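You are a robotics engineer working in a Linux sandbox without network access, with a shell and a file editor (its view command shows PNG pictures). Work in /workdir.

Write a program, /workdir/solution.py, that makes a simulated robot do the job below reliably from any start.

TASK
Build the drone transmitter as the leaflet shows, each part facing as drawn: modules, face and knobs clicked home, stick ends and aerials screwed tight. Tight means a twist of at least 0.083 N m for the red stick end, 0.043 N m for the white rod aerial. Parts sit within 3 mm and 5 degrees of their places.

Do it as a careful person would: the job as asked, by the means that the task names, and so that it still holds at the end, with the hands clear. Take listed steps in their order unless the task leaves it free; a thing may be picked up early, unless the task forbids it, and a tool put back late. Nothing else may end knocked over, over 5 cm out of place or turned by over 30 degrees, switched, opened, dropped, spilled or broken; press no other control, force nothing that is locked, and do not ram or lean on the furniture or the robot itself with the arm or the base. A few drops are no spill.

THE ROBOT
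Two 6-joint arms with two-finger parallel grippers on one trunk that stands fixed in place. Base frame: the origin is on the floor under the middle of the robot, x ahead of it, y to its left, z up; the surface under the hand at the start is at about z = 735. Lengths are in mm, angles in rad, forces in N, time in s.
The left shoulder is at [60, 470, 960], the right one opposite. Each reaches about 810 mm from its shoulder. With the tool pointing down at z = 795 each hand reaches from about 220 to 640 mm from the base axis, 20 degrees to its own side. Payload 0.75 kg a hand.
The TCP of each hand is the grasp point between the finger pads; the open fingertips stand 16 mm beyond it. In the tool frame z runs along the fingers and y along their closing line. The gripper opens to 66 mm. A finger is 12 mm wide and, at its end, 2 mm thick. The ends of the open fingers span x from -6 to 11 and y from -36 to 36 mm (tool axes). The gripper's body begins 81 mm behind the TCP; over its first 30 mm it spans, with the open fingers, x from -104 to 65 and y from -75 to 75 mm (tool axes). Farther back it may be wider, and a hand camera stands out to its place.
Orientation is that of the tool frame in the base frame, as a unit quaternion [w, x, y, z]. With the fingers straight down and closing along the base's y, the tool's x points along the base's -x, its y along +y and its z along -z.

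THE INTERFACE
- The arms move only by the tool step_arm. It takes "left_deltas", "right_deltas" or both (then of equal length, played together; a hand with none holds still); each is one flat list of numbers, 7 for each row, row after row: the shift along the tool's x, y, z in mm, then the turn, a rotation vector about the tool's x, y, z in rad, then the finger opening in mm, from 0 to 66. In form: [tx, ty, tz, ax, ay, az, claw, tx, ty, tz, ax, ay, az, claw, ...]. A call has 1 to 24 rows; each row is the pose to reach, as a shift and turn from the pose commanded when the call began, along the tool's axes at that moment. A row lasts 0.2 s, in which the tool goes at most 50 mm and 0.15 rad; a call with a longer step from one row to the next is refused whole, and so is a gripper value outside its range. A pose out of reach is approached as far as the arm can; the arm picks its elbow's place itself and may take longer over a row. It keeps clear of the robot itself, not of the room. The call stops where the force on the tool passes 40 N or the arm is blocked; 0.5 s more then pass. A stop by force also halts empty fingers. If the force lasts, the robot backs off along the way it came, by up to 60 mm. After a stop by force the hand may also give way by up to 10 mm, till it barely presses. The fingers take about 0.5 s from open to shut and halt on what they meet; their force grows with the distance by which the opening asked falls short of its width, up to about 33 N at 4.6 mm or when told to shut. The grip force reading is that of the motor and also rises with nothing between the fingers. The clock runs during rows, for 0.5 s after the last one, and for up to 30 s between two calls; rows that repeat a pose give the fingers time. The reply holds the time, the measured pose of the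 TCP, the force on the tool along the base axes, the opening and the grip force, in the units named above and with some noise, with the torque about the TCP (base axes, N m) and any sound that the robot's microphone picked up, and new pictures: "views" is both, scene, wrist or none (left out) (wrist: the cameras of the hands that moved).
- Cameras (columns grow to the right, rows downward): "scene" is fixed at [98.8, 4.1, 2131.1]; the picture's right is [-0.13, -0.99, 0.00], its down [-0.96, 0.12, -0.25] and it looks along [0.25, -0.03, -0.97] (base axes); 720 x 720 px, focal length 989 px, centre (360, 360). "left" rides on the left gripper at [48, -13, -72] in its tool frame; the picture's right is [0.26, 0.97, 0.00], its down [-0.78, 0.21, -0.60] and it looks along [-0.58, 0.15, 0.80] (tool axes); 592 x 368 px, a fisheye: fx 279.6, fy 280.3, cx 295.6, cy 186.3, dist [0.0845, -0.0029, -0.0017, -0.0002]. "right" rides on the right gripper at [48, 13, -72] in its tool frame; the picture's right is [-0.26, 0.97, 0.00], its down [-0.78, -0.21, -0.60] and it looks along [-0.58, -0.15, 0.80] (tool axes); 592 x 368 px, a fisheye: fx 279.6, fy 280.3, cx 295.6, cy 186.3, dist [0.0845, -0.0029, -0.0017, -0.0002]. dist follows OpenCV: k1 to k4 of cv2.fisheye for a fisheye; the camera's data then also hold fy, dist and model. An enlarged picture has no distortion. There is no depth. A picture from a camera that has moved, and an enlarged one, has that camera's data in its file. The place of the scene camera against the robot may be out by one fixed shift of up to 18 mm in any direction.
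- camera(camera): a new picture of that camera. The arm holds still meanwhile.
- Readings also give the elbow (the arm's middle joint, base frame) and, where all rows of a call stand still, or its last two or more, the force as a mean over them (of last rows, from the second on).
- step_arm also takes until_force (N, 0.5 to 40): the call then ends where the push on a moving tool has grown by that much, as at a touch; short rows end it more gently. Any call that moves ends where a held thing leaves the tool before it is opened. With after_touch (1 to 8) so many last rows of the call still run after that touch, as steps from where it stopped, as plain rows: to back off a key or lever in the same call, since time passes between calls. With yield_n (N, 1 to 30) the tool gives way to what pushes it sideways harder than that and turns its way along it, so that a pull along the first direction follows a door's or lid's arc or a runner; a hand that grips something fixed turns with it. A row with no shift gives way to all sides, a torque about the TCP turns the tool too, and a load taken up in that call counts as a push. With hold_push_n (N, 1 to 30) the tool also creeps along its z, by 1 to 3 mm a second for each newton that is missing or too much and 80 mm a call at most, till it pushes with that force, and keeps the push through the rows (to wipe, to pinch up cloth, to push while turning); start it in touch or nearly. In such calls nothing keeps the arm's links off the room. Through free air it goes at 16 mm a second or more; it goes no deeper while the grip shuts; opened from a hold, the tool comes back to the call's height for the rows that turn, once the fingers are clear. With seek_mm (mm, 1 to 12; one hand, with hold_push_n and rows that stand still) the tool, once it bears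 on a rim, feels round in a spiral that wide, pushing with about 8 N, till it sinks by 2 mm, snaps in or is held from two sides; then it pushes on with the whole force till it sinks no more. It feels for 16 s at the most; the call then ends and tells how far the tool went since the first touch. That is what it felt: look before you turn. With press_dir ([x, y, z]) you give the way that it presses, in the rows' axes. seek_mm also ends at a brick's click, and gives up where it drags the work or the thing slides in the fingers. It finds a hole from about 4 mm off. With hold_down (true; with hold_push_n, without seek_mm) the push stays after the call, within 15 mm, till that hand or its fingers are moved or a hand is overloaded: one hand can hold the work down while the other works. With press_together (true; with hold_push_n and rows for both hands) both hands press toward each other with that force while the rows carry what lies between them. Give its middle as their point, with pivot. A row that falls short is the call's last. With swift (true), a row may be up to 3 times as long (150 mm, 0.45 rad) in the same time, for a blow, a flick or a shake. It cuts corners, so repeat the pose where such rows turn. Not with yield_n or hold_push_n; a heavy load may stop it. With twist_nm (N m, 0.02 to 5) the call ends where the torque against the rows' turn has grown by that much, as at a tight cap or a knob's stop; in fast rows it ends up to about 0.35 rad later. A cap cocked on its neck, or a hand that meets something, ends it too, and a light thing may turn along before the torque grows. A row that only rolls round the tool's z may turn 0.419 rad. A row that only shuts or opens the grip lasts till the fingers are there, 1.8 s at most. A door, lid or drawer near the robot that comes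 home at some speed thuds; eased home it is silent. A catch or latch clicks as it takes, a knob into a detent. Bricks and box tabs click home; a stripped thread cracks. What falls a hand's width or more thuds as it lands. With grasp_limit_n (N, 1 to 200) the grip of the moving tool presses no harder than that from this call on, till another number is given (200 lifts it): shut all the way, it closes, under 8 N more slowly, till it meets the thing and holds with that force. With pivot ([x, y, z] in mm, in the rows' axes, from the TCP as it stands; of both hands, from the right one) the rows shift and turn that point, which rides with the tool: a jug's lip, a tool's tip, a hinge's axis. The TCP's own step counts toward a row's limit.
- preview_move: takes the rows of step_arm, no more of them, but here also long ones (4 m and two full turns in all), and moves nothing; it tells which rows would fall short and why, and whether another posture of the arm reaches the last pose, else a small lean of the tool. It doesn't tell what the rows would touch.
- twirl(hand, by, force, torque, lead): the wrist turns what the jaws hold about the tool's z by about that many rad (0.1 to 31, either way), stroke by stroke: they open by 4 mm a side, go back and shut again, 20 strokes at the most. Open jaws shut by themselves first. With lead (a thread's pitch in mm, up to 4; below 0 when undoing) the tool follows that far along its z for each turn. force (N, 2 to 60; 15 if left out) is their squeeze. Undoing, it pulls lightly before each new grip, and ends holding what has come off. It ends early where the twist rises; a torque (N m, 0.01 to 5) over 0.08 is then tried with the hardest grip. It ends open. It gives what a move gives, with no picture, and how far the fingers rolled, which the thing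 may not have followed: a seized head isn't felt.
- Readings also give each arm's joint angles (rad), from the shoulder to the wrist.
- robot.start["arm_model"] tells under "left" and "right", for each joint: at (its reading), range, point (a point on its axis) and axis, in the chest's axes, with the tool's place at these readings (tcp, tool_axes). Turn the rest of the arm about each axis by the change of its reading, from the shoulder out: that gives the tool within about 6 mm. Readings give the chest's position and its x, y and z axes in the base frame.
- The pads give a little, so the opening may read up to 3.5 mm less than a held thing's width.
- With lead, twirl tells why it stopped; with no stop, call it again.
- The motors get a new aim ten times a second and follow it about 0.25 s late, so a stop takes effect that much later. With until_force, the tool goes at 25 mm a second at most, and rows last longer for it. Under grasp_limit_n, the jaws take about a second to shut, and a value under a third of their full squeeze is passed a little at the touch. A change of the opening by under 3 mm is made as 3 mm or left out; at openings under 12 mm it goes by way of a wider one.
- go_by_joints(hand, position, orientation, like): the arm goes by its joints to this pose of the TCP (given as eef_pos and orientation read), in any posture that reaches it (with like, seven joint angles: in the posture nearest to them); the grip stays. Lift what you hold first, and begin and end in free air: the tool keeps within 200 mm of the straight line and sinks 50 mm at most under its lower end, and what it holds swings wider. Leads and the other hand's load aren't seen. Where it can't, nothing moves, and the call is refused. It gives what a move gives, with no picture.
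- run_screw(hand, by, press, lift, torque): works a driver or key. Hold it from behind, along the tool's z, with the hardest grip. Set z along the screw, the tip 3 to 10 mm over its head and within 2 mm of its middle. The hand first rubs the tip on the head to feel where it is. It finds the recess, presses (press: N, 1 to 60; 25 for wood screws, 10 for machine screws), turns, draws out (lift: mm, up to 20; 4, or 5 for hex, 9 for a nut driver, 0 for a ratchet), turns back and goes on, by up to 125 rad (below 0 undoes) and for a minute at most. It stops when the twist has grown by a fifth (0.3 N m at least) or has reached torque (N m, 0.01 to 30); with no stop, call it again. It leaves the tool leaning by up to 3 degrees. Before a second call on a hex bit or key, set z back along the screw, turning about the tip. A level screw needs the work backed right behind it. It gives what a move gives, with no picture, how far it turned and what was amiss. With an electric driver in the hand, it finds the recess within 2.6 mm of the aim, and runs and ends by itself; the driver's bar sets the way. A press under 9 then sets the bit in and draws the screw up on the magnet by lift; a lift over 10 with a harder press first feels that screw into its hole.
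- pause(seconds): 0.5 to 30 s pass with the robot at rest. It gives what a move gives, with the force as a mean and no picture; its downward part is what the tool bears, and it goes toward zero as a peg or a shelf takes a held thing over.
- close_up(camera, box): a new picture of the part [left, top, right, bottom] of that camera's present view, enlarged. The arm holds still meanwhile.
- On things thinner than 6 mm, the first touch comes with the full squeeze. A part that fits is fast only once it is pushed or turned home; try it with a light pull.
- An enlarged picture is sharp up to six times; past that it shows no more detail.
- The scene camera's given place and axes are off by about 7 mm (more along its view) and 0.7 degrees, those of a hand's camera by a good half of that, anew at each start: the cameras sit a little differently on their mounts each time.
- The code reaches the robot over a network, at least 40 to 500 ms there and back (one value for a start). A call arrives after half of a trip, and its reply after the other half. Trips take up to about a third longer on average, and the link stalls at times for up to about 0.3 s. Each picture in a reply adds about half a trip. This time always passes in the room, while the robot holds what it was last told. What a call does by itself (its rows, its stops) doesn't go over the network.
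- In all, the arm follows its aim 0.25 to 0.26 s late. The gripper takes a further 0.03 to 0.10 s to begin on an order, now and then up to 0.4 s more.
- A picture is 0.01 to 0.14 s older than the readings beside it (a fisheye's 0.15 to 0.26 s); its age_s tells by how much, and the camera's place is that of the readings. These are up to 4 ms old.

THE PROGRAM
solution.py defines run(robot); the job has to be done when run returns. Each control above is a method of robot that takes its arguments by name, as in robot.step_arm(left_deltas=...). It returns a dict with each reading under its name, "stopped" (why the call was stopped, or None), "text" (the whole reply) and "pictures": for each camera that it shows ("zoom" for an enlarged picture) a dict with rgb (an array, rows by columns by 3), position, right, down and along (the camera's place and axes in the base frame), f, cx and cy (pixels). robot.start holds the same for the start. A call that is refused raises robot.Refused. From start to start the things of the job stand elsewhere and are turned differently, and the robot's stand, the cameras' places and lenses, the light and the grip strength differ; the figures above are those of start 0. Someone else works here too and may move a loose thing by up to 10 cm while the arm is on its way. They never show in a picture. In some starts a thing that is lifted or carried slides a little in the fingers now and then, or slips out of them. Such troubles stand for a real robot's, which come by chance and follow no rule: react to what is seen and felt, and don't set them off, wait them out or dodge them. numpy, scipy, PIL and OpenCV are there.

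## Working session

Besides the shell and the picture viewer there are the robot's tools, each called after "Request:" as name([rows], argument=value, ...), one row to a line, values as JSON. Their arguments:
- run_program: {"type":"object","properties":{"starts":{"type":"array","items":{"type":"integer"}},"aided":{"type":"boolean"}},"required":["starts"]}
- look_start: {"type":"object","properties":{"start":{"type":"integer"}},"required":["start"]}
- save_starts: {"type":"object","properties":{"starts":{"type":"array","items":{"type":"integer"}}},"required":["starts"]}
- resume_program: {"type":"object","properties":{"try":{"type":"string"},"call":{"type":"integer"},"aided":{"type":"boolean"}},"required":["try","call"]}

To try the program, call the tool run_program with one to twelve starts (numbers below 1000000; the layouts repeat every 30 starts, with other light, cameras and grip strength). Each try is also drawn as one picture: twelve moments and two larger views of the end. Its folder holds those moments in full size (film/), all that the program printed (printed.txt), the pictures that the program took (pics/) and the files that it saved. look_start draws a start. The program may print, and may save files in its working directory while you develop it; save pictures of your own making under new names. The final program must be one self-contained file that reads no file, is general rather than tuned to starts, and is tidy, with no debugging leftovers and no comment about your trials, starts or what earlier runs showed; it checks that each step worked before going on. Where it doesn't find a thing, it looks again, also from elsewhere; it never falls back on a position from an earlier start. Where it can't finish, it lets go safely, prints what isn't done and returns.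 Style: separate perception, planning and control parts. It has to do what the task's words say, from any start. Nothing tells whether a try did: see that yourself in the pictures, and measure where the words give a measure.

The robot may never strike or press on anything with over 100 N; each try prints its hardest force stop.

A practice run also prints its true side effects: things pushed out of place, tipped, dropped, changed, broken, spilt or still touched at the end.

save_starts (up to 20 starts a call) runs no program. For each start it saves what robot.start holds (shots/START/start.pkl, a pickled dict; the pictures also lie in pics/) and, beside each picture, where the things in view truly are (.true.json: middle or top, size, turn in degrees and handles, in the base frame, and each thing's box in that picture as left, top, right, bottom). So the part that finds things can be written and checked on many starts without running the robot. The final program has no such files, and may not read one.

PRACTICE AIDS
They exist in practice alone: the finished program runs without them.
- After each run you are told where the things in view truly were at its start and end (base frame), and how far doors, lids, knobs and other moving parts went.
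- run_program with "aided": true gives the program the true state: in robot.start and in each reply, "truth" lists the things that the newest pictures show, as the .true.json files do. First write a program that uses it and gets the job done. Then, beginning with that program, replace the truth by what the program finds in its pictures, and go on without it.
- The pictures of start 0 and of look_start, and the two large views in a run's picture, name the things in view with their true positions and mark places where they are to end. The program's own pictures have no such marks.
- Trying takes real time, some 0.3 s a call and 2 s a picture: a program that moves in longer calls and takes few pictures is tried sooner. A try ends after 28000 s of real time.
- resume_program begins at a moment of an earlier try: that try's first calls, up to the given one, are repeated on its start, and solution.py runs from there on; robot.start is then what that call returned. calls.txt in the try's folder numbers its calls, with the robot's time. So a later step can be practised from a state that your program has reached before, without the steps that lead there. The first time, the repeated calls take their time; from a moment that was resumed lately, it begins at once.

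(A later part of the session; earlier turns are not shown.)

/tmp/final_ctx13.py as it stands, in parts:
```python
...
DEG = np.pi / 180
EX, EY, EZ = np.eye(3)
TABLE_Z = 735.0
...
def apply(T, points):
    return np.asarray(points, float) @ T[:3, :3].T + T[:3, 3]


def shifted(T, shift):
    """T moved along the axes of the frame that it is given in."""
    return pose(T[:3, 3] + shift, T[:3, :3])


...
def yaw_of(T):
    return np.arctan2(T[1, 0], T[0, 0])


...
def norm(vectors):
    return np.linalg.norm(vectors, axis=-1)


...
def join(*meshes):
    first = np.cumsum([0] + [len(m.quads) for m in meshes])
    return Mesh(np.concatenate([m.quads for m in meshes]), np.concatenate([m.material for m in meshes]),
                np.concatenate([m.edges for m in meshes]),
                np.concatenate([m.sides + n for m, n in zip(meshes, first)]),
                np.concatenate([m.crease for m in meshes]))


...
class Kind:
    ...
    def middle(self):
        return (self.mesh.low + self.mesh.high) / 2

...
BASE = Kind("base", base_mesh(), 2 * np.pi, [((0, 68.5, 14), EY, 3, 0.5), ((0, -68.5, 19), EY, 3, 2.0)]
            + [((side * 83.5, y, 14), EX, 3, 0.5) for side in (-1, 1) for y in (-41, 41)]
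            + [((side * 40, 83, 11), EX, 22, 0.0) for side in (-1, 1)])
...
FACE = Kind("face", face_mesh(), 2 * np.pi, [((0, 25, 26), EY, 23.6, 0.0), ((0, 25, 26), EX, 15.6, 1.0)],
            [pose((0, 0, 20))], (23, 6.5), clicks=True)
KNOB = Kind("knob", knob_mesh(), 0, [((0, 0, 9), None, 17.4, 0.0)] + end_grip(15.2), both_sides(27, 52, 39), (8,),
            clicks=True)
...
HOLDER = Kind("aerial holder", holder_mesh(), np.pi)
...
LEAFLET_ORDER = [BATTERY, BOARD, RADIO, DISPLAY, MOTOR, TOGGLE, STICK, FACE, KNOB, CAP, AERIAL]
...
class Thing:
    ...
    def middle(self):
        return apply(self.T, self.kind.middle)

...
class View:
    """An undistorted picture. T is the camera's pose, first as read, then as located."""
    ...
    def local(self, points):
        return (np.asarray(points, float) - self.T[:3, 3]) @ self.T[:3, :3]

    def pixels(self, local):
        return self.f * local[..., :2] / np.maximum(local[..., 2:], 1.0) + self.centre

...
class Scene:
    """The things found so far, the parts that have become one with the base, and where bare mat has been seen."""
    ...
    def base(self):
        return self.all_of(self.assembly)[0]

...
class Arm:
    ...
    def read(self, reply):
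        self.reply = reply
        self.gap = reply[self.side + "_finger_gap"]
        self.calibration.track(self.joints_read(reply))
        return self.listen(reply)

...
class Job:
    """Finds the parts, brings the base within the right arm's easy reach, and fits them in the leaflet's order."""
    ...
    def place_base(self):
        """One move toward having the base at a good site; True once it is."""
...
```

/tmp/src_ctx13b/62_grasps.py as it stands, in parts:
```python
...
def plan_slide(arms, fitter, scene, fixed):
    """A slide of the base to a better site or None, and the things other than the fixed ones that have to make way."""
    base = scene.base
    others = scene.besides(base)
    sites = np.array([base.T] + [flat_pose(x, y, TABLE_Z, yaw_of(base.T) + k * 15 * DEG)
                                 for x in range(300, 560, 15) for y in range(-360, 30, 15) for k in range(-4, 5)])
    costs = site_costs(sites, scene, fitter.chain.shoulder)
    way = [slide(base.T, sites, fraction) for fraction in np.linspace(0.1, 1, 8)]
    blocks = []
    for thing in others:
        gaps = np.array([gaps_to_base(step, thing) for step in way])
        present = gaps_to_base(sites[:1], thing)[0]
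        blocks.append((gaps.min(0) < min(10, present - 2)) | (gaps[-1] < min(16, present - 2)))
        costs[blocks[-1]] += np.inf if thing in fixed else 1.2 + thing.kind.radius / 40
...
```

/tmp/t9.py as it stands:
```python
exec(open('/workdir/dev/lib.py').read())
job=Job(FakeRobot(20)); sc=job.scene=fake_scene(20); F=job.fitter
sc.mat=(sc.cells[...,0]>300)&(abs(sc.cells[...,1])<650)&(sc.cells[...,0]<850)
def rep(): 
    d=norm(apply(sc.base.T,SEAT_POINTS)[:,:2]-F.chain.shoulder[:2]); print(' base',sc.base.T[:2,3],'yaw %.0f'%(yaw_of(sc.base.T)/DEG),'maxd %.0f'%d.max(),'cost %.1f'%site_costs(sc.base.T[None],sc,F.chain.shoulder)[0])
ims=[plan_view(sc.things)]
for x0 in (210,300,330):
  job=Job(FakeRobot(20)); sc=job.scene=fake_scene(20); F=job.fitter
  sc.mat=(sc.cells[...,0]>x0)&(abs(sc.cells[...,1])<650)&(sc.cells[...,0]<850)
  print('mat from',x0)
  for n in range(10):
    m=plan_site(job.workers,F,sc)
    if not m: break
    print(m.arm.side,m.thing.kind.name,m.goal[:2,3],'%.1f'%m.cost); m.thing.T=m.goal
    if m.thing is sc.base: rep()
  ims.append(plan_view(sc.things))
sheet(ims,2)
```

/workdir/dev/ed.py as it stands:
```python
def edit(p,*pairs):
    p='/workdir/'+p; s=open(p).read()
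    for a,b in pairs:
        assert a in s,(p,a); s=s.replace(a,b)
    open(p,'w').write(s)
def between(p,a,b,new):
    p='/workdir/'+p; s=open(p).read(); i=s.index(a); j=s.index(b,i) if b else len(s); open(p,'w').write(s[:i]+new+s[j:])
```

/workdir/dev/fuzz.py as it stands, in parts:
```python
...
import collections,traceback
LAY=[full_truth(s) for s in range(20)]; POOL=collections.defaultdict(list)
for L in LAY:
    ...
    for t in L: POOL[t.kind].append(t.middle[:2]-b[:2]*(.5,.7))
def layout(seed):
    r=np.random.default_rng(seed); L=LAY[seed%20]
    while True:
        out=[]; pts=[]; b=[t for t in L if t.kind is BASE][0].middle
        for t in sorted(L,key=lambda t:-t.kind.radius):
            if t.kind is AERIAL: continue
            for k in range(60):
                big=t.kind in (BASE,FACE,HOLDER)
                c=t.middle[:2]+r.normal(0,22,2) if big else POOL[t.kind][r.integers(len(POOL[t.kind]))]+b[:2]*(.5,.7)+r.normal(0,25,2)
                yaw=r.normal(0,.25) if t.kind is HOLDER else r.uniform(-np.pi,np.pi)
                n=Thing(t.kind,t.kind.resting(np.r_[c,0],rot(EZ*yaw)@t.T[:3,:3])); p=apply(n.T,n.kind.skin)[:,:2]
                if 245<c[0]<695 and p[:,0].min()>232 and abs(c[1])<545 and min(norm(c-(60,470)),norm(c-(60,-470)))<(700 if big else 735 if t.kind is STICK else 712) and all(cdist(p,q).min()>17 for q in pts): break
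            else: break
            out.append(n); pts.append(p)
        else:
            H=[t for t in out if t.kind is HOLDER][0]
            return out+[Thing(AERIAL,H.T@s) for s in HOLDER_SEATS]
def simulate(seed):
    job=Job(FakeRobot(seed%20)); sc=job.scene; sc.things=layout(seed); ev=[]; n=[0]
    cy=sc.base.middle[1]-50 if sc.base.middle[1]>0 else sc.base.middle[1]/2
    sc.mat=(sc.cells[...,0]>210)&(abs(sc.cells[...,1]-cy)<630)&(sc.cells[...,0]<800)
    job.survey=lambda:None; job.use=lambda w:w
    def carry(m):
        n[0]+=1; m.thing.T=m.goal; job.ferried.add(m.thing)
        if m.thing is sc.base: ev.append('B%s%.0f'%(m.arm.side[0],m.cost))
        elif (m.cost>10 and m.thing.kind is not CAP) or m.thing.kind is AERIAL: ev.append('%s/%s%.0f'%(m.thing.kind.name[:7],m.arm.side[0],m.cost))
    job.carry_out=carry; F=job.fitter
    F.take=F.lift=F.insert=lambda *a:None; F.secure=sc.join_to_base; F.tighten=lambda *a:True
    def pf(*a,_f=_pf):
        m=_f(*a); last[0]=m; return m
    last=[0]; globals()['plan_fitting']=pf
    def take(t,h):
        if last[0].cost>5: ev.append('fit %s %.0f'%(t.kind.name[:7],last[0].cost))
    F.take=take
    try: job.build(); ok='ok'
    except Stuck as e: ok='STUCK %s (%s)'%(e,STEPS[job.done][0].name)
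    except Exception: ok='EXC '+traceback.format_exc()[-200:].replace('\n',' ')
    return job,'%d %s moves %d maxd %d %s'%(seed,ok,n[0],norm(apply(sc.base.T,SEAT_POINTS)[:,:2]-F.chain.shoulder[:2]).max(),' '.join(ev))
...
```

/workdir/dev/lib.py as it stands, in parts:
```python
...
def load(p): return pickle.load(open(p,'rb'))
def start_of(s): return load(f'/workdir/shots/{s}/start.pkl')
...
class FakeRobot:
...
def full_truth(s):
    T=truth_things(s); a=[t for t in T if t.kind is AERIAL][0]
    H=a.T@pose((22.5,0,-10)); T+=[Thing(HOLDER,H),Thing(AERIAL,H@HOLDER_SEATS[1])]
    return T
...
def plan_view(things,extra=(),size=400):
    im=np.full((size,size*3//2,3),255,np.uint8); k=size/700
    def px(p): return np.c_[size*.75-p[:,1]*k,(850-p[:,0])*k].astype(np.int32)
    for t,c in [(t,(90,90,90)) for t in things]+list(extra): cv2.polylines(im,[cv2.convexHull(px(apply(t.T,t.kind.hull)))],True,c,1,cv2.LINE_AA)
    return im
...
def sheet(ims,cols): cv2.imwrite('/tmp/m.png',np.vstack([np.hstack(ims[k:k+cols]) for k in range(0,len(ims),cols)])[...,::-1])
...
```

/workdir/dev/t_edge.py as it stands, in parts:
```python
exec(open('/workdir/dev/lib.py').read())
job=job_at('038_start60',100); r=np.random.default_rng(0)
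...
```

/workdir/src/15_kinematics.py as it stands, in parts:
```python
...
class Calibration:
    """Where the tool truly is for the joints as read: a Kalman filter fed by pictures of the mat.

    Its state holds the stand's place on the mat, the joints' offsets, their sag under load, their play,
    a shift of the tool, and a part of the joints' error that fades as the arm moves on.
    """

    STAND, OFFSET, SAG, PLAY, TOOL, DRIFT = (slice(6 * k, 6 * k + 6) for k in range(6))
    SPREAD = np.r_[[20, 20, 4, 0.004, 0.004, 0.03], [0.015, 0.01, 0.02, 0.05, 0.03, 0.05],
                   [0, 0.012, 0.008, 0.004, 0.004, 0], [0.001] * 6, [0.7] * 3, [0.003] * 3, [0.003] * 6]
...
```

```bash
cd /workdir; cat src/60_plan.py; sed -n 1,181p src/45_scene.py
```

```text
# =============================================================================
# Planning: room for the hand, postures, ways
# =============================================================================

TOOL_DOWN = np.diag([-1.0, 1.0, -1.0])
LONGEST_SPAN = 599.0
JOINT_MARGIN = np.array([0.1, 0.018, 0.1, 0.1, 0.1, 0.15])
MOST_LEAN = 55 * DEG
CARRY_HEIGHT = 66.0
STAND_X, STAND_HEIGHT = 165.0, 125.0  # how far ahead and how high above the table the robot's stand reaches
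FINGER_ROOM = ((7, 2.5, 0.2), (4, 2.5, 0.8), (2, 2, 3.0), (0.4, 0.4, np.inf))
BODY_ROOM = ((36, 16, 0.3), (28, 11, 1.5), (21, 6, np.inf))


def hand_points():
    """Points all over the shut hand and its track as it comes in, and the side to which each moves as it opens."""
    body = join(box(30, 75, -170, -81, "finger"), box(14, 25, -150, -62, "finger").at(52),
                box(52, 30, -111, -83, "finger").at(-52), box(61, 30, -230, -111, "finger").at(-61),
                box(40, 45, -230, -170, "finger")).surface(30)
    fine, coarse = FINGERS[1].surface(4), FINGERS[1].surface(12)
    track = [(x, 0, z) for x in (-1, 3, 8) for z in range(-40, 16, 10)]
    finger = np.r_[fine[fine[:, 2] > 4], coarse[coarse[:, 2] <= 4], track]
    return np.r_[finger, finger * (1, -1, 1), body], np.repeat([1, -1, 0], [len(finger), len(finger), len(body)])


HAND_POINTS, HAND_SIDES = hand_points()


def hand_at(tools, openings):
    """The hand's points for poses (n, 4, 4) of the tool and openings of the fingers."""
    points = HAND_POINTS + np.multiply.outer(np.outer(openings, HAND_SIDES) / 2, EY)
    return points @ tools[:, :3, :3].transpose(0, 2, 1) + tools[:, None, :3, 3]


class Terrain:
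    """The height of some things and of the robot's stand around a cloud of points."""

    def __init__(self, things, points, cell=1.0):
        flat = points[..., :2].reshape(-1, 2)
        low, high = flat.min(0) - 40, flat.max(0) + 40
        self.cell = max((high - low).max() / 400, cell)
        self.cells = tuple(np.moveaxis(((points[..., :2] - low) / self.cell).astype(int), -1, 0))
        self.above = points[..., 2] - TABLE_Z
        self.heights = np.zeros(((high - low) / self.cell).astype(int) + 1, np.float32)
        self.heights[:max(int((STAND_X - low[0]) / self.cell), 0)] = STAND_HEIGHT
        meshes = [thing.mesh for thing in things
                  if (np.abs(2 * thing.middle[:2] - low - high) < high - low + 230).all()]
        quads = np.concatenate([mesh.quads[mesh.normals[:, 2] > 0.01] for mesh in meshes] + [np.zeros((0, 4, 3))])
        tops = quads[..., 2].max(1) - TABLE_Z
        corners = np.round(8 * ((quads[..., :2] - low) / self.cell - 0.5))[..., ::-1].astype(np.int32)
        for k in np.argsort(tops):
            cv2.fillConvexPoly(self.heights, np.ascontiguousarray(corners[k]), float(tops[k]), shift=3)

    def under(self, margin):
        """The greatest height within a margin beside each point."""
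        size = 2 * round(margin / self.cell) + 1
        return cv2.dilate(self.heights, cv2.getStructuringElement(cv2.MORPH_ELLIPSE, (size, size)))[self.cells]

    def cost(self, steps):
        """For each row of points, the summed costs of the steps (margin beside, margin above, cost) it breaks."""
        total = 0.0
        for beside, above, cost in steps:
            heights = self.under(beside)
            total = total + np.where(((heights > 0) & (self.above < heights + above)).any(-1), cost, 0)
        return total


def crowding(points, things, gripped=None):
    """A cost for each row of hand's points: inf where it hits something, 0 with ample room."""
    if len(points) == 0:
        return np.zeros(0)
    body = np.resize(HAND_SIDES == 0, points.shape[1])
    return (Terrain([thing for thing in things if thing is not gripped], points[:, ~body]).cost(FINGER_ROOM)
            + Terrain(things, points[:, body], 4.0).cost(BODY_ROOM))


def lean_of(tools):
    return np.arccos(np.clip(-tools[..., 2, 2], -1, 1))


def alike(poses, T):
    """Which poses (..., 4, 4) differ little from a given one."""
    turned = (poses[..., :3, :3] * T[:3, :3]).sum((-1, -2)) < 1 + 2 * np.cos(25 * DEG)
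    return ~turned & (norm(poses[..., :3, 3] - T[:3, 3]) < 25)


def strain(arm, tools):
    """How awkward the arm's posture is at true poses (..., 4, 4) of its tool; inf out of reach."""
    q = arm.calibration.true_joints(tools)
    chain = arm.chain
    span = np.sqrt(chain.upper ** 2 + chain.fore ** 2 + 2 * chain.upper * chain.fore * np.cos(q[..., 2] - chain.crook))
    allowed = ((q > chain.low + JOINT_MARGIN) & (q < chain.high - JOINT_MARGIN)).all(-1)
    allowed &= (span < LONGEST_SPAN) & (span > 200) & (np.abs(q[..., 3]) < 1.5) & (q[..., 4] > 0.25)
    cost = (np.maximum(span - 540, 0) / 35) ** 2 + (np.maximum(280 - span, 0) / 60) ** 2
    cost += (np.maximum(0.75 - q[..., 4], 0) / 0.25) ** 2
    cost += (np.maximum(q[..., 1] - chain.high[1] + 0.15, 0) / 0.08) ** 2
    cost += 2.5 * sum(alike(tools, failed) for failed in arm.failures)
    return np.where(allowed, cost + 0.3 * q[..., 3] ** 2 + (q[..., 5] / 2.8) ** 4, np.inf)


def viewpoint(arm, target, distance, facing=None):
    """A pose of the tool from which its camera sees a point from above, clear of the fingers, or None.

    facing is the level direction from the camera's side of the hand to the fingers, if it matters.
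    """
    outward = np.arctan2(*(target - arm.chain.shoulder)[1::-1])
    yaws = outward + np.arange(-150, 151, 30) * DEG if facing is None else facing + np.arange(-20, 21, 20) * DEG
    sight = unit([-0.26, -0.07 * np.sign(arm.mount[1, 3]), 0.96])
    tools, costs = [], []
    for yaw, lean in itertools.product(yaws, np.arange(-10, 51, 5) * DEG):
        R = rot(heading(outward - np.pi / 2) * lean) @ rot(EZ * yaw) @ TOOL_DOWN
        tools.append(pose(target - R @ (distance * sight + arm.mount[:3, 3]), R))
        costs.append((np.arccos(-(R @ sight)[2]) / (25 * DEG)) ** 2 + 0.3 * norm(rotvec(R @ arm.tool[:3, :3].T)))
    costs = costs + strain(arm, np.array(tools))
    return tools[np.argmin(costs)] if np.isfinite(costs.min()) else None


def backed(tool, height):
    """The tool drawn back along its fingers until it is so much higher."""
    moved = tool.copy()
    moved[..., :3, 3] += tool[..., :3, 2] * height / tool[..., 2:3, 2]
    return moved


def route(arm, goal, things):
    """Poses from the tool to a goal: straight up, across above everything on the way, straight down."""
    first, last = arm.calibration.true_joints(np.array([arm.tool, goal]))
    count = 2 + int(max(norm(goal[:3, 3] - arm.tool[:3, 3]) / 30, np.abs(last - first).max() / 0.2))
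    tools = np.array([arm.calibration.true_tool(q) for q in np.linspace(first, last, count)])
    points = hand_at(tools, np.full(count, max(arm.gap, arm.opening)))
    if arm.load:
        points = np.concatenate([points, [apply(T @ arm.grasp, arm.load.kind.skin) for T in tools]], 1)
    floor = np.maximum(Terrain(things, points, 5.0).under(28) + 16, CARRY_HEIGHT)
    lifts = np.maximum((TABLE_Z + floor - points[..., 2]).max(1), 0)
    lifts = np.max([np.roll(np.pad(lifts, 2), k)[2:-2] for k in range(-2, 3)], 0)
    return [shifted(T, EZ * lift) for T, lift in zip(tools, lifts)] + [goal]


# =============================================================================
# Perception: what lies where on the table
# =============================================================================

MAP_LOW, MAP_SIZE, MAT_CELL = np.array([100.0, -800.0]), np.array([900, 1600]), 5
LEAFLET_X = 660.0  # nothing is put down beyond this, where the leaflet stands
WORK_LOW, WORK_HIGH = np.array([190.0, -640.0]), np.array([800.0, 640.0])


def on_map(grid, points):
    """The values of a map of the table at points."""
    cells = np.clip((points[..., :2] - MAP_LOW) // MAT_CELL, 0, np.array(grid.shape) - 1).astype(int)
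    return grid[cells[..., 0], cells[..., 1]]


def off_mat(view, pixels):
    """Which pixels look past the near edge or the sides of the mat."""
    points = view.on_plane(pixels)
    return (points[:, 0] < LEAFLET_X) & ~on_map(view.mat_map, points)


def silhouette(view, quads, grow=0):
    """The pixels that quads, given in the camera's frame, cover."""
    mask = np.zeros(view.size[::-1], np.uint8)
    ahead = quads[quads[..., 2].max(1) > 5]
    for corners in np.clip(view.pixels(ahead) * 4, -1e5, 1e5).astype(np.int32):
        cv2.fillConvexPoly(mask, corners, 1, shift=2)
    return cv2.dilate(mask, np.ones((2 * grow + 1,) * 2, np.uint8)) > 0


@dataclass
class Blob:
    middle: np.ndarray  # where its middle lies if that is just above the table
    corners: np.ndarray
    area: float
    whole: bool  # hardly any of it is cut off by the fingers or the picture's border


def find_blobs(view, known):
    """Patches that are neither mat, nor fingers, nor one of the known things."""
    hidden = silhouette(view, view.hand.quads, 6)
    hidden[:2] = hidden[-2:] = hidden[:, :2] = hidden[:, -2:] = True
    rest = ~view.mat & ~hidden
    rest[rest] = ~off_mat(view, np.argwhere(rest)[:, ::-1])
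    for thing in known:
        local = view.local(apply(thing.T, thing.kind.hull))
        if local[:, 2].min() > 10:
            cover = np.zeros(rest.shape, np.uint8)
            outer = cv2.convexHull(view.pixels(local).astype(np.int32))
            cv2.fillConvexPoly(cover, outer, 1)
            cv2.polylines(cover, [outer], True, 1, int(2 + 8 * view.f / local[:, 2].mean()))
            rest &= cover == 0
    rest = cv2.morphologyEx(rest.astype(np.uint8), cv2.MORPH_OPEN, np.ones((3, 3), np.uint8))
    rest = cv2.morphologyEx(rest, cv2.MORPH_CLOSE, np.ones((5, 5), np.uint8))
    count, labels, stats, middles = cv2.connectedComponentsWithStats(rest)
    rims = labels * (cv2.erode(rest, None) == 0)
    cuts = rims[cv2.dilate(hidden.astype(np.uint8), np.ones((5, 5), np.uint8)) > 0]
    whole = np.bincount(cuts, minlength=count) < 0.12 * np.bincount(rims.ravel(), minlength=count)
    blobs = []
    for label, middle in enumerate(view.on_plane(middles[1:], TABLE_Z + 10), 1):
        left, top, width, height, pixels = stats[label]
        local = view.local(middle)
        area = pixels * local[2] ** 3 / norm(local) / view.f ** 2
        near = norm(local) < 1.9 * (view.T[2, 3] - TABLE_Z)
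        if near and 60 < area < 36000 and (middle[:2] > WORK_LOW).all() and (middle[:2] < WORK_HIGH).all():
            corners = np.array([(0, 0), (0, 1), (1, 0), (1, 1)]) * (width, height) + (left, top)
            blobs.append(Blob(middle, view.on_plane(corners, TABLE_Z + 10), area, whole[label]))
    return blobs


class Scene:
    """The things found so far, the parts that have become one with the base, and where bare mat has been seen."""

    def __init__(self):
        self.things = []
        self.assembly, self.fitted = BASE, []
        self.glimpses = []  # blobs that were seen only in part or could not be told
        self.cells = MAP_LOW + (np.indices(MAP_SIZE // MAT_CELL).transpose(1, 2, 0) + 0.5) * MAT_CELL
        self.bare, self.mat = np.zeros((2, *self.cells.shape[:2]), bool)

    def all_of(self, kind):
        return [thing for thing in self.things if thing.kind is kind]

    def besides(self, *things):
        return [thing for thing in self.things if thing not in things]

    @property
    def base(self):
        return self.all_of(self.assembly)[0]

    def lacking(self):
        """The kinds of which fewer have been found than there are."""
        return [kind for kind in (self.assembly, HOLDER, *LEAFLET_ORDER)
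                if len(self.all_of(kind)) + self.fitted.count(kind) < max(len(kind.seats), 1)]

    def leads(self):
        """Where something was glimpsed that no known thing accounts for, the largest first."""
        points = []
        for blob in sorted(self.glimpses, key=lambda blob: -blob.area):
            new = not self.around(blob.middle, 5) and all(norm(blob.middle - point) > 60 for point in points)
            if new and blob.middle[0] < LEAFLET_X:
                points.append(blob.middle)
        self.glimpses = []
        return points[:4]

    def rack(self):
        """The holder and the aerials that stand on it."""
        holders = self.all_of(HOLDER)
        return holders + [aerial for aerial in self.all_of(AERIAL) for holder in holders
                          if aerial.upright and norm((aerial.middle - holder.middle)[:2]) < 35]

    def astray(self, thing):
        """Whether a loose part lies on or against something where it does not belong."""
        return (thing.askew or not thing.on_table) and thing not in self.rack()

    def accounts_for(self, thing):
        """Whether a find is a known part, loose or fitted."""
        kind = thing.kind
        known = [self.base.T @ seat for seat in kind.seats[:self.fitted.count(kind)]]
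        known += [other.T for other in self.all_of(kind)]
        return any(norm(apply(T, kind.middle) - thing.middle) < 10 + kind.size / 4 for T in known)

    def expected(self, point, any_way):
        """The kinds that may turn up at a point: those that are lacking, and those that may have been moved there.

        Unless they may lie any way, the aerials that are not known to be elsewhere stand on the holder.
        """
        near = [thing.kind for thing in self.things if thing.kind.radius < 60 and thing.kind is not AERIAL
                and norm((thing.middle - point)[:2]) < 125]
        kinds = list(dict.fromkeys(self.lacking() + near))
        pinned = 2 - self.fitted.count(AERIAL) - sum(aerial not in self.rack() for aerial in self.all_of(AERIAL))
        if any_way:
            return kinds + LOADED_HOLDERS[1:pinned + 1] * (HOLDER in kinds)
        return [LOADED_HOLDERS[pinned] if kind is HOLDER else kind for kind in kinds if kind is not AERIAL]

    def add(self, thing):
        """Takes in a thing; if its kind is complete, it stands for the nearest one of them."""
        if thing.kind in LOADED_HOLDERS:
            aerials = [Thing(AERIAL, thing.T @ seat) for seat in HOLDER_SEATS[:LOADED_HOLDERS.index(thing.kind)]]
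            self.things = self.besides(*self.rack()) + [Thing(HOLDER, thing.T)] + aerials
        elif thing.kind in self.lacking():
            self.things.append(thing)
        else:
            min(self.all_of(thing.kind), key=lambda other: norm(other.middle - thing.middle)).T = thing.T

    def forget(self, thing):
        """Drops a thing that is no longer where it was; the holder and its aerials go together."""
        self.things = self.besides(*self.rack()) if thing in self.rack() else self.besides(thing)

    def join_to_base(self, thing, seat):
        base = self.base
        base.kind = self.assembly = replace(base.kind, mesh=join(base.kind.mesh, thing.kind.mesh.moved(seat)))
        self.things.remove(thing)
        self.fitted.append(thing.kind)

    def around(self, point, reach, without=None):
        """The shapes of the things near a point."""
        return [thing.mesh for thing in self.things
                if thing is not without and norm((thing.middle - point)[:2]) < reach + thing.kind.radius]

    def note_mat(self, view):
        local = view.local(np.dstack([self.cells, np.full(self.bare.shape, TABLE_Z)]))
        pixels = view.pixels(local)
        seen = view.inside(pixels, 2) & (norm(local) < 2 * (view.T[2, 3] - TABLE_Z)) & (local[..., 2] > 0)
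        mat = cv2.erode((view.mat & ~silhouette(view, view.hand.quads, 6)).astype(np.uint8), np.ones((3, 3), np.uint8))
        self.bare |= seen & (sample(mat, pixels) > 0)
        bare = cv2.morphologyEx(self.bare.astype(np.uint8), cv2.MORPH_OPEN, np.ones((3, 3), np.uint8))
        count, labels, stats, _ = cv2.connectedComponentsWithStats(bare)
        if count > 1:
            largest = (labels == 1 + stats[1:, cv2.CC_STAT_AREA].argmax()).astype(np.uint8)
            self.mat[:] = cv2.erode(cv2.fillConvexPoly(largest, cv2.convexHull(cv2.findNonZero(largest)), 1), None)

    def room(self, things):
        """A map of the distance to the nearest of some things or to the edge of the mat."""
        free = (self.mat & (self.cells[..., 0] < LEAFLET_X)).astype(np.uint8)
        for thing in things:
            cells = (apply(thing.T, thing.kind.hull)[:, :2] - MAP_LOW) // MAT_CELL
            cv2.fillConvexPoly(free, cv2.convexHull(cells[:, ::-1].astype(np.int32)), 0)
        return cv2.distanceTransform(free, cv2.DIST_L2, 5) * MAT_CELL
```

```bash
cd /workdir; python3 /tmp/t9.py 2>&1 | head -40; grep -n "def drag" -A45 src/75_worker.py; grep -n "^BASE\b" -B12 -A12 src/27_kinds.py
```

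```text
mat from 210
right stick end [ 458.   -369.71] 10.3
left base [ 345. -120.] 6.7
 base [ 345. -120.] yaw -116 maxd 519 cost 1.2
mat from 300
right stick end [ 458.   -369.71] 10.3
left base [ 390. -105.] 13.5
 base [ 390. -105.] yaw -101 maxd 570 cost 8.2
mat from 330
right stick end [ 458.   -369.71] 10.3
left base [ 420. -105.] 27.1
 base [ 420. -105.] yaw -101 maxd 593 cost 22.5
235:    def drag(self, site):
236-        """Slides the gripped base over the table to a site."""
237-        scene, start = self.scene, self.scene.base.T
238-        log('drag', start[:3, 3], site[:3, 3])  # DEV
239-        count = 2 + int(norm(site[:3, 3] - start[:3, 3]) / 20)
240-        self.go([shifted(slide(start, site, k / count), EZ * 3) @ inverse(self.grasp) for k in range(count + 1)], 0.4)
241-        self.press(site @ inverse(self.grasp), PINCH, 3, np.inf)
242-        self.let_go()
243-        self.withdraw()
244-        scene.base.T = laid_flat(scene.base.T, site)
245-        self.look()
246-        self.locate(scene.base, 6.0)
247-
248-    def align(self, seat, height):
249-        """Brings the load so high above a seat, watching both."""
250-        scene, kind = self.scene, self.load.kind
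251-        yaw = max(0.6 / kind.radius, 0.4 * DEG) if kind.period else 4 * DEG
252-
253-        def tool():
254-            return shifted(scene.base.T @ seat, EZ * height) @ inverse(self.grasp)
255-
256-        for _ in range(6):
257-            self.settle(tool(), self.foot, yaw=min(yaw, 1.5 * DEG))
258-            view = self.look(np.r_[apply(self.tool @ self.grasp, kind.hull), apply(scene.base.T @ seat, kind.hull)], 45)
259-            self.measure_load(view, 1.0)
260-            self.measure(scene.base, view, 1.2)
261-            miss = self.miss(tool(), self.foot)
262-            log('  align', miss, level=1)  # DEV
263-            if norm(miss[:2]) < 0.8 and abs(miss[2]) < 2 and norm(miss[3:5]) < 1.8 * DEG and abs(miss[5]) < 1.3 * yaw:
264-                break
265-
266-    def insert(self, seat):
267-        """Sets the load into a seat of the base, presses it home or starts it on its thread, and lets go."""
268-        base, kind = self.scene.base, self.load.kind
269-        log('insert', kind.name, seat[:3, 3])  # DEV
270-
271-        def tool(height):
272-            return shifted(base.T @ seat, EZ * height) @ inverse(self.grasp)
273-
274-        def enters():
275-            height = self.press(tool(0), self.foot, 6, gate - 2.5, lambda: self.slipped)
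276-            return self.slipped or height < max(3.6, 2.2 + kind.thread * THREAD_LEAD)
277-
278-        self.travel(tool(kind.gates[-1] + 45))
279-        self.look()
280-        self.locate(base, 3.0)
81-    return [((0, 0, z), EY, size_y, cost), ((0, 0, z), EX, size_x, cost + (0.3 if size_x < 50 else 1.5))]
82-
83-
84-def end_grip(height):
85-    """A grip by top and bottom, for a part that lies on its side."""
86-    return [((0, 0, height / 2), EZ, height, ROUGH)]
87-
88-
89-def both_sides(x, y, z):
90-    return [pose((-x, y, z)), pose((x, y, z))]
91-
92-
93:BASE = Kind("base", base_mesh(), 2 * np.pi, [((0, 68.5, 14), EY, 3, 0.5), ((0, -68.5, 19), EY, 3, 2.0)]
94-            + [((side * 83.5, y, 14), EX, 3, 0.5) for side in (-1, 1) for y in (-41, 41)]
95-            + [((side * 40, 83, 11), EX, 22, 0.0) for side in (-1, 1)])
96-BATTERY = Kind("battery", battery_mesh(), 2 * np.pi, box_grips(19, 58, 30) + box_grips(9, 58, 30, ROUGH)
97-               + [((0, y, 12), EZ, 23.5, ROUGH) for y in (-7, 7)], [pose((0, -47, 6))])
98-BOARD = Kind("board", board_mesh(), 2 * np.pi,
99-             [((0, 0, 9), EX, 45.7, 0.0), ((0, -18, 15.5), EY, 20, 1.5), ((0, 19, 15.5), EY, 18, 1.5)],
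100-             [pose((0, 14, 6))], (14,), shallow=(20, 18))
101-RADIO = Kind("radio module", radio_mesh(), np.pi, box_grips(13, 29.7, 19.7) + end_grip(17.7),
102-             [pose((0, 33, 15.9))], (6,), clicks=True)
103-DISPLAY = Kind("display module", display_mesh(), 2 * np.pi, box_grips(14, 37.8, 25.7) + end_grip(18.6),
104-               [pose((0, -4, 15.9))], (6,), clicks=True)
105-MOTOR = Kind("motor", motor_mesh(), 0, [((0, 0, 16), None, 16, 0.0)] + end_grip(26), both_sides(56, -43, 6))
```

View /tmp/m.png

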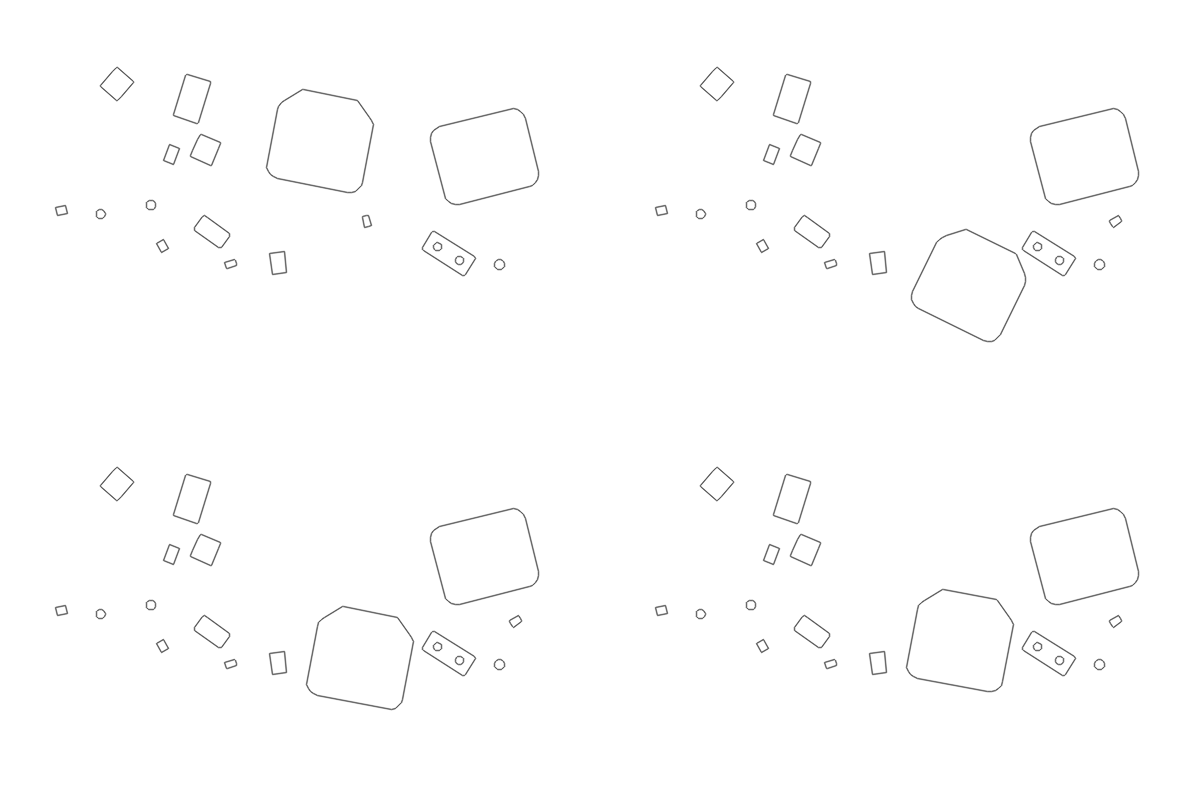

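```bash
cd /workdir; cat > /tmp/t1.py <<'E'
exec(open('/workdir/dev/lib.py').read())
ims=[]
for s in range(20,30):
    p=start_of(s)['pictures']['scene']; v=View(p)
    sc=Scene(); pts=np.dstack([sc.cells,np.full(sc.bare.shape,TABLE_Z)])
    px=v.pixels(v.local(pts)).astype(np.float32)
    im=cv2.remap(p['rgb'],px[...,0],px[...,1],cv2.INTER_LINEAR)[::-1,::-1]
    im=cv2.resize(im,(400,225)); 
    for x in (227,277,327): cv2.line(im,(0,int((1000-x)/4)),(30,int((1000-x)/4)),(255,0,255),1)
    cv2.putText(im,str(s),(5,15),0,.5,(255,255,0)); ims.append(im)
ims+=[ims[0]*0]*2
sheet(ims,3)
E
python3 /tmp/t1.py; python3 - <<'E'
import pickle
m=pickle.load(open('/workdir/dev/mats.pkl','rb')); print(type(m), list(m)[:30] if isinstance(m,dict) else len(m))
E
```

```text
<class 'dict'> [0, 2, 4, 6, 8, 10, 11, 12, 15, 16, 17, 18, 1, 3, 5, 7, 9, 13, 14, 19]
```

View /tmp/m.png

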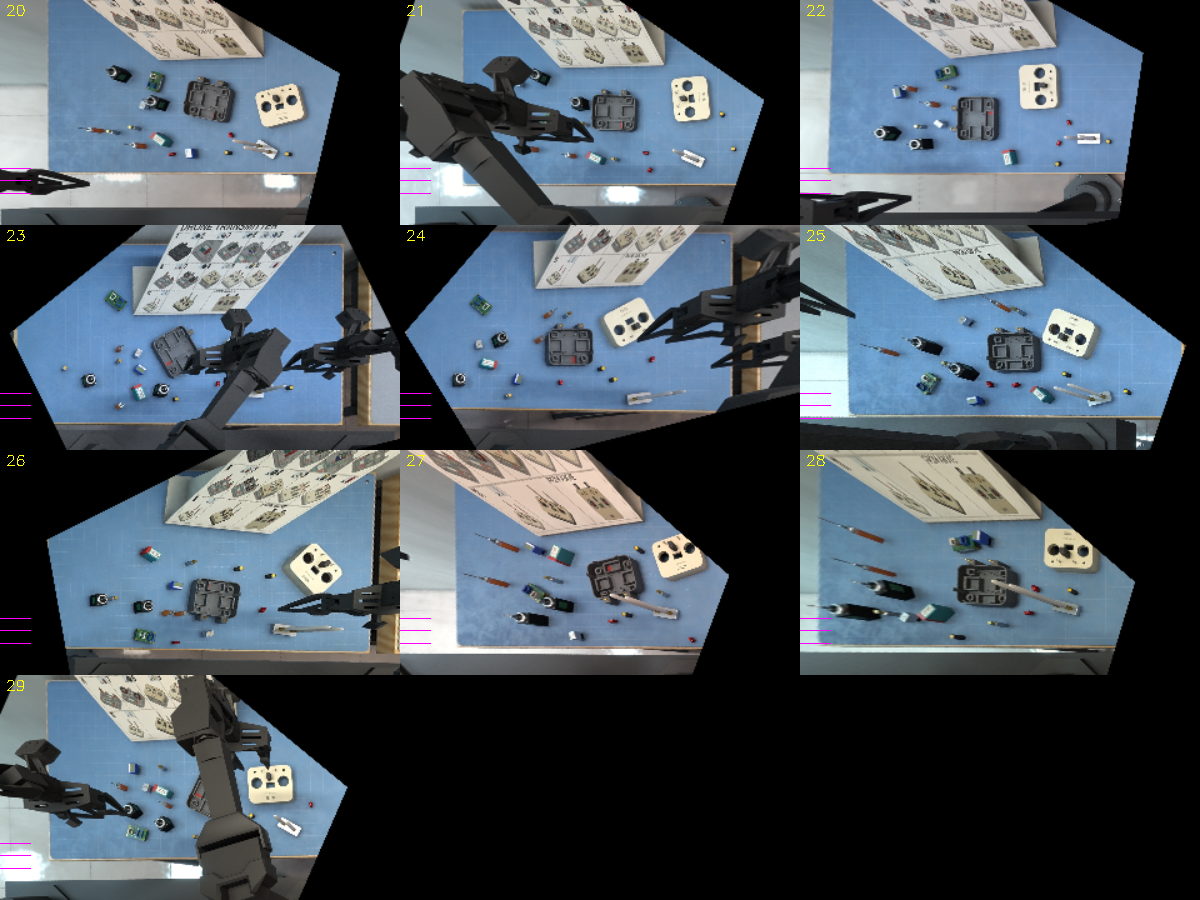

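```bash
cd /workdir; cat > /tmp/t1.py <<'E'
exec(open('/workdir/dev/lib.py').read())
M=load('/workdir/dev/mats.pkl'); c=Scene().cells
E={20:327,21:277,22:327,23:227,24:277,25:277,26:227,27:227,28:227,29:277}
for s in range(30):
    T=full_truth(s); g=lambda k:[t for t in T if t.kind is k][0]
    if s in M: m=M[s]; ed=(c[...,0][m].min(),c[...,1][m].min(),c[...,1][m].max())
    else: ed=(E[s],0,0)
    print(s,'edge %d y %d %d'%ed,'base',g(BASE).T[:2,3].round(),'%.0f'%(yaw_of(g(BASE).T)/DEG),'face',g(FACE).middle[:2].round(),'holder',g(HOLDER).middle[:2].round(),'x %d %d'%(min(t.middle[0] for t in T),max(t.middle[0] for t in T)),'y %d %d'%(min(t.middle[1] for t in T),max(t.middle[1] for t in T)))
E
python3 /tmp/t1.py
```

```text
0 edge 277 y -682 582 base [557. -79.] -30 face [ 690. -339.] holder [ 355. -338.] x 325 690 y -357 308
1 edge 277 y -682 582 base [ 519. -124.] 38 face [ 532. -380.] holder [ 367. -392.] x 304 642 y -411 370
2 edge 277 y -582 682 base [565.  21.] -164 face [ 604. -230.] holder [ 443. -343.] x 280 673 y -365 412
3 edge 227 y -532 732 base [554. 148.] 70 face [505. -94.] holder [ 422. -279.] x 278 596 y -301 542
4 edge 227 y -782 482 base [ 511. -138.] -88 face [ 492. -362.] holder [ 290. -414.] x 244 620 y -533 245
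5 edge 277 y -727 532 base [ 475. -121.] -178 face [ 542. -358.] holder [ 376. -388.] x 285 623 y -410 336
6 edge 277 y -732 532 base [ 482. -122.] 80 face [ 551. -457.] holder [ 360. -351.] x 285 642 y -457 347
7 edge 277 y -682 582 base [471. -85.] -92 face [ 522. -315.] holder [ 371. -261.] x 281 588 y -391 353
8 edge 227 y -632 632 base [511. -27.] 176 face [ 543. -290.] holder [ 298. -313.] x 283 623 y -457 376
9 edge 277 y -732 532 base [497. -89.] 23 face [ 444. -474.] holder [ 357. -326.] x 271 620 y -474 312
10 edge 277 y -682 582 base [510. -24.] -89 face [ 535. -318.] holder [ 369. -349.] x 293 678 y -369 375
11 edge 277 y -582 682 base [582. -33.] 3 face [377. -95.] holder [ 452. -285.] x 305 654 y -303 370
12 edge 277 y -682 582 base [ 446. -117.] 16 face [ 539. -364.] holder [ 375. -328.] x 312 692 y -364 376
13 edge 227 y -732 532 base [ 457. -115.] -94 face [ 534. -374.] holder [ 389. -475.] x 246 628 y -497 206
14 edge 277 y -777 482 base [469. -82.] -108 face [ 590. -450.] holder [ 354. -518.] x 322 690 y -539 308
15 edge 227 y -582 682 base [453.  48.] -86 face [ 481. -163.] holder [ 408. -304.] x 267 618 y -326 428
16 edge 227 y -632 632 base [362. -56.] 13 face [ 563. -213.] holder [ 279. -321.] x 273 607 y -412 461
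17 edge 277 y -632 632 base [564. -75.] 67 face [ 562. -373.] holder [ 416. -332.] x 292 666 y -373 377
18 edge 277 y -632 632 base [597. -19.] 77 face [ 579. -279.] holder [ 427. -314.] x 288 601 y -346 405
19 edge 277 y -682 582 base [468. -86.] -87 face [ 593. -310.] holder [ 435. -371.] x 294 650 y -393 334
20 edge 327 y 0 0 base [595. -35.] -101 face [ 576. -323.] holder [ 406. -260.] x 387 703 y -349 417
21 edge 277 y 0 0 base [548. -41.] -92 face [ 600. -348.] holder [ 366. -352.] x 320 691 y -515 350
22 edge 327 y 0 0 base [527.  50.] 0 face [ 650. -188.] holder [ 450. -378.] x 377 708 y -455 384
23 edge 227 y 0 0 base [493. 117.] -150 face [ 483. -162.] holder [ 338. -182.] x 279 697 y -204 557
24 edge 277 y 0 0 base [504. 157.] -89 face [603. -71.] holder [ 310. -120.] x 306 673 y -172 588
25 edge 277 y 0 0 base [ 451. -116.] -87 face [ 524. -331.] holder [ 280. -433.] x 265 624 y -540 353
26 edge 227 y 0 0 base [415.  -4.] 83 face [ 533. -384.] holder [ 297. -290.] x 240 585 y -384 451
27 edge 227 y 0 0 base [479. -75.] 104 face [ 565. -325.] holder [ 348. -264.] x 243 600 y -366 383
28 edge 227 y 0 0 base [429. -40.] -91 face [ 566. -341.] holder [ 357. -313.] x 290 607 y -341 393
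29 edge 277 y 0 0 base [507. -63.] 153 face [ 542. -297.] holder [ 378. -364.] x 342 614 y -452 284
```

```bash
cd /workdir; cp dev/fuzz.py dev/fuzz_old.py; python3 - <<'E'
exec(open('dev/ed.py').read())
edit('dev/fuzz.py',
("LAY=[full_truth(s) for s in range(20)];","EDGE=[277,277,277,227,227,277,277,277,227,277,277,277,277,227,277,227,227,277,277,277,327,277,327,227,277,277,227,227,227,277]\nLAY=[full_truth(s) for s in range(30)];"),
("def layout(seed):\n    r=np.random.default_rng(seed); L=LAY[seed%20]\n","def shift_of(seed): return (0,0,327-EDGE[seed%30])[seed//30%3]\ndef layout(seed):\n    if seed<30: return [Thing(t.kind,t.T) for t in LAY[seed] if t.kind is not KNOB or 1]\n    r=np.random.default_rng(seed); sh=shift_of(seed); L=[Thing(t.kind,shifted(t.T,EX*sh*(.6 if t.kind in (BASE,FACE) else 1))) for t in LAY[seed%30]]; edge=EDGE[seed%30]+sh\n"),
("yaw=r.normal(0,.25) if","yaw=r.normal(0,.4) if"),
("if 245<c[0]<695 and p[:,0].min()>232 and abs(c[1])<545","if c[0]<705 and p[:,0].min()>edge-10 and abs(c[1])<545"),
("job=Job(FakeRobot(seed%20))","job=Job(FakeRobot(seed%30))"),
("(sc.cells[...,0]>210)","(sc.cells[...,0]>EDGE[seed%30]+shift_of(seed)-2)"),
)
E
python3 - <<'E'
exec(open('/workdir/dev/lib.py').read())
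import collections
for s in (0,5,20,22): print(collections.Counter(t.kind.name for t in full_truth(s)))
E
```

```text
Counter({'stick unit': 2, 'toggle switch': 2, 'motor': 2, 'stick end': 2, 'aerial': 2, 'base': 1, 'board': 1, 'battery': 1, 'display module': 1, 'radio module': 1, 'face': 1, 'knob': 1, 'aerial holder': 1})
Counter({'stick unit': 2, 'toggle switch': 2, 'motor': 2, 'stick end': 2, 'aerial': 2, 'base': 1, 'board': 1, 'battery': 1, 'display module': 1, 'radio module': 1, 'face': 1, 'knob': 1, 'aerial holder': 1})
Counter({'stick unit': 2, 'toggle switch': 2, 'motor': 2, 'stick end': 2, 'aerial': 2, 'base': 1, 'board': 1, 'battery': 1, 'display module': 1, 'radio module': 1, 'face': 1, 'knob': 1, 'aerial holder': 1})
Counter({'stick unit': 2, 'toggle switch': 2, 'motor': 2, 'stick end': 2, 'aerial': 2, 'base': 1, 'board': 1, 'battery': 1, 'display module': 1, 'radio module': 1, 'face': 1, 'knob': 1, 'aerial holder': 1})
```

```bash
cd /workdir; sed -i '/if seed<30: return/d' dev/fuzz.py; cat > dev/fsite.py <<'E'
import sys
ARGS=sys.argv[1:]; sys.argv=sys.argv[:1]
exec(open('/workdir/dev/fuzz.py').read())
def site_only(seed):
    job=Job(FakeRobot(seed%30)); sc=job.scene; sc.things=layout(seed); ev=[]
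    cy=sc.base.middle[1]-50 if sc.base.middle[1]>0 else sc.base.middle[1]/2
    sc.mat=(sc.cells[...,0]>EDGE[seed%30]+shift_of(seed)-2)&(abs(sc.cells[...,1]-cy)<630)&(sc.cells[...,0]<800)
    ims=[plan_view(sc.things,size=260)]
    def carry(m):
        m.thing.T=m.goal; ev.append('B%s%.0f'%(m.arm.side[0],m.cost) if m.thing is sc.base else 'F' if m.thing.kind is FACE else '.')
        if m.thing is sc.base: ims.append(plan_view(sc.things,size=260))
    job.carry_out=carry
    for n in range(31):
        if job.place_base(*([0] if NEW else [])): break
    return ims,'%d edge %d n %d maxd %d at %s %s'%(seed,EDGE[seed%30]+shift_of(seed),n,norm(apply(sc.base.T,ALL)[:,:2]-job.fitter.chain.shoulder[:2]).max(),sc.base.T[:2,3].round(),' '.join(ev))
ALL=np.array([seat[:3, 3] for kind in LEAFLET_ORDER for seat in kind.seats]); NEW=False
if ARGS:
  for seed in range(int(ARGS[0]),int(ARGS[1])) if ARGS[0]!='-' else map(int,ARGS[1:]): t0=time.time(); print(site_only(seed)[1],'%.0fs'%(time.time()-t0),flush=True)
E
(timeout 500 python3 dev/fsite.py 0 90 > /tmp/s0a.txt 2>&1 &  timeout 500 python3 dev/fsite.py 90 180 > /tmp/s0b.txt 2>&1; wait); cat /tmp/s0a.txt /tmp/s0b.txt | awk '{n++; if($7>560) print} END{print n}' | cut -c1-150 | head -50
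```

```text
20 edge 327 n 3 maxd 567 at [ 405. -135.] . . Br11 3s
50 edge 327 n 5 maxd 604 at [420. -90.] . . . . Bl37 10s
60 edge 327 n 4 maxd 565 at [ 435. -135.] . . . Br10 3s
67 edge 327 n 2 maxd 599 at [405. -90.] . Br31 2s
68 edge 327 n 3 maxd 564 at [ 450. -150.] . . Br11 2s
70 edge 327 n 1 maxd 564 at [ 450. -150.] Br10 1s
76 edge 327 n 3 maxd 571 at [ 435. -135.] . . Br11 3s
80 edge 327 n 3 maxd 569 at [ 435. -135.] . . Br12 3s
86 edge 327 n 3 maxd 567 at [ 450. -135.] . . Br11 2s
87 edge 327 n 4 maxd 587 at [ 420. -120.] . . . Br22 3s
110 edge 327 n 2 maxd 571 at [ 435. -135.] . Br17 3s
143 edge 227 n 5 maxd 610 at [345.  15.] . . . . Bl42 5s
157 edge 327 n 1 maxd 604 at [435. -90.] Br34 1s
160 edge 327 n 2 maxd 562 at [ 450. -150.] . Br10 2s
161 edge 327 n 2 maxd 570 at [ 435. -135.] F Br13 1s
170 edge 327 n 4 maxd 568 at [ 420. -150.] . . . Br13 5s
173 edge 327 n 5 maxd 633 at [ 525. -135.] F . . Bl59 Br52 4s
177 edge 327 n 3 maxd 593 at [420. -90.] . . Br28 2s
180
```

```bash
cd /workdir; sed -i 's/for x in range(300, 560, 15) for y in range(-360, 30, 15) for k in range(-4, 5)/for x in range(300, 590, 15) for y in range(-540, 30, 15) for k in range(-4, 5)/' src/62_grasps.py; (timeout 500 python3 dev/fsite.py - 20 50 60 67 68 70 76 80 86 > /tmp/s1a.txt 2>&1 &  timeout 500 python3 dev/fsite.py - 87 110 143 157 160 161 170 173 177 > /tmp/s1b.txt 2>&1; wait); cat /tmp/s1a.txt /tmp/s1b.txt | cut -c1-150; python3 /tmp/t9.py | head -30
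```

```text
20 edge 327 n 3 maxd 567 at [ 405. -135.] . . Br11 5s
50 edge 327 n 5 maxd 604 at [420. -90.] . . . . Bl37 13s
60 edge 327 n 4 maxd 565 at [ 435. -135.] . . . Br10 4s
67 edge 327 n 2 maxd 599 at [405. -90.] . Br31 2s
68 edge 327 n 3 maxd 564 at [ 450. -150.] . . Br11 3s
70 edge 327 n 1 maxd 564 at [ 450. -150.] Br10 1s
76 edge 327 n 3 maxd 571 at [ 435. -135.] . . Br11 3s
80 edge 327 n 3 maxd 569 at [ 435. -135.] . . Br12 5s
86 edge 327 n 3 maxd 567 at [ 450. -135.] . . Br11 3s
87 edge 327 n 4 maxd 587 at [ 420. -120.] . . . Br22 5s
110 edge 327 n 2 maxd 571 at [ 435. -135.] . Br17 5s
143 edge 227 n 5 maxd 610 at [345.  15.] . . . . Bl42 6s
157 edge 327 n 1 maxd 604 at [435. -90.] Br34 1s
160 edge 327 n 2 maxd 562 at [ 450. -150.] . Br10 2s
161 edge 327 n 2 maxd 570 at [ 435. -135.] F Br13 2s
170 edge 327 n 4 maxd 568 at [ 420. -150.] . . . Br13 10s
173 edge 327 n 5 maxd 633 at [ 525. -135.] F . . Bl59 Br52 6s
177 edge 327 n 3 maxd 593 at [420. -90.] . . Br28 3s
mat from 210
right stick end [ 458.   -369.71] 10.3
left base [ 345. -120.] 6.7
 base [ 345. -120.] yaw -116 maxd 519 cost 1.2
mat from 300
right stick end [ 458.   -369.71] 10.3
left base [ 390. -105.] 13.5
 base [ 390. -105.] yaw -101 maxd 570 cost 8.2
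mat from 330
right stick end [ 458.   -369.71] 10.3
left base [ 420. -105.] 27.1
 base [ 420. -105.] yaw -101 maxd 593 cost 22.5
```

```bash
cd /workdir; cat > /tmp/t2.py <<'E'
import sys; S=list(map(int,sys.argv[1:])); sys.argv=sys.argv[:1]
exec(open('/workdir/dev/fsite.py').read())
out=[]
for s in S:
    ims,txt=site_only(s); print(txt)
    ims=(ims[:2]+ims[2:][-1:]+[ims[0]*0+255]*3)[:3]; cv2.putText(ims[0],str(s),(5,15),0,.5,(255,0,0)); out+=ims
sheet(out,3)
E
python3 /tmp/t2.py 143 173 67 157
```

```text
143 edge 227 n 5 maxd 610 at [345.  15.] . . . . Bl42
173 edge 327 n 5 maxd 633 at [ 525. -135.] F . . Bl59 Br52
67 edge 327 n 2 maxd 599 at [405. -90.] . Br31
157 edge 327 n 1 maxd 604 at [435. -90.] Br34
```

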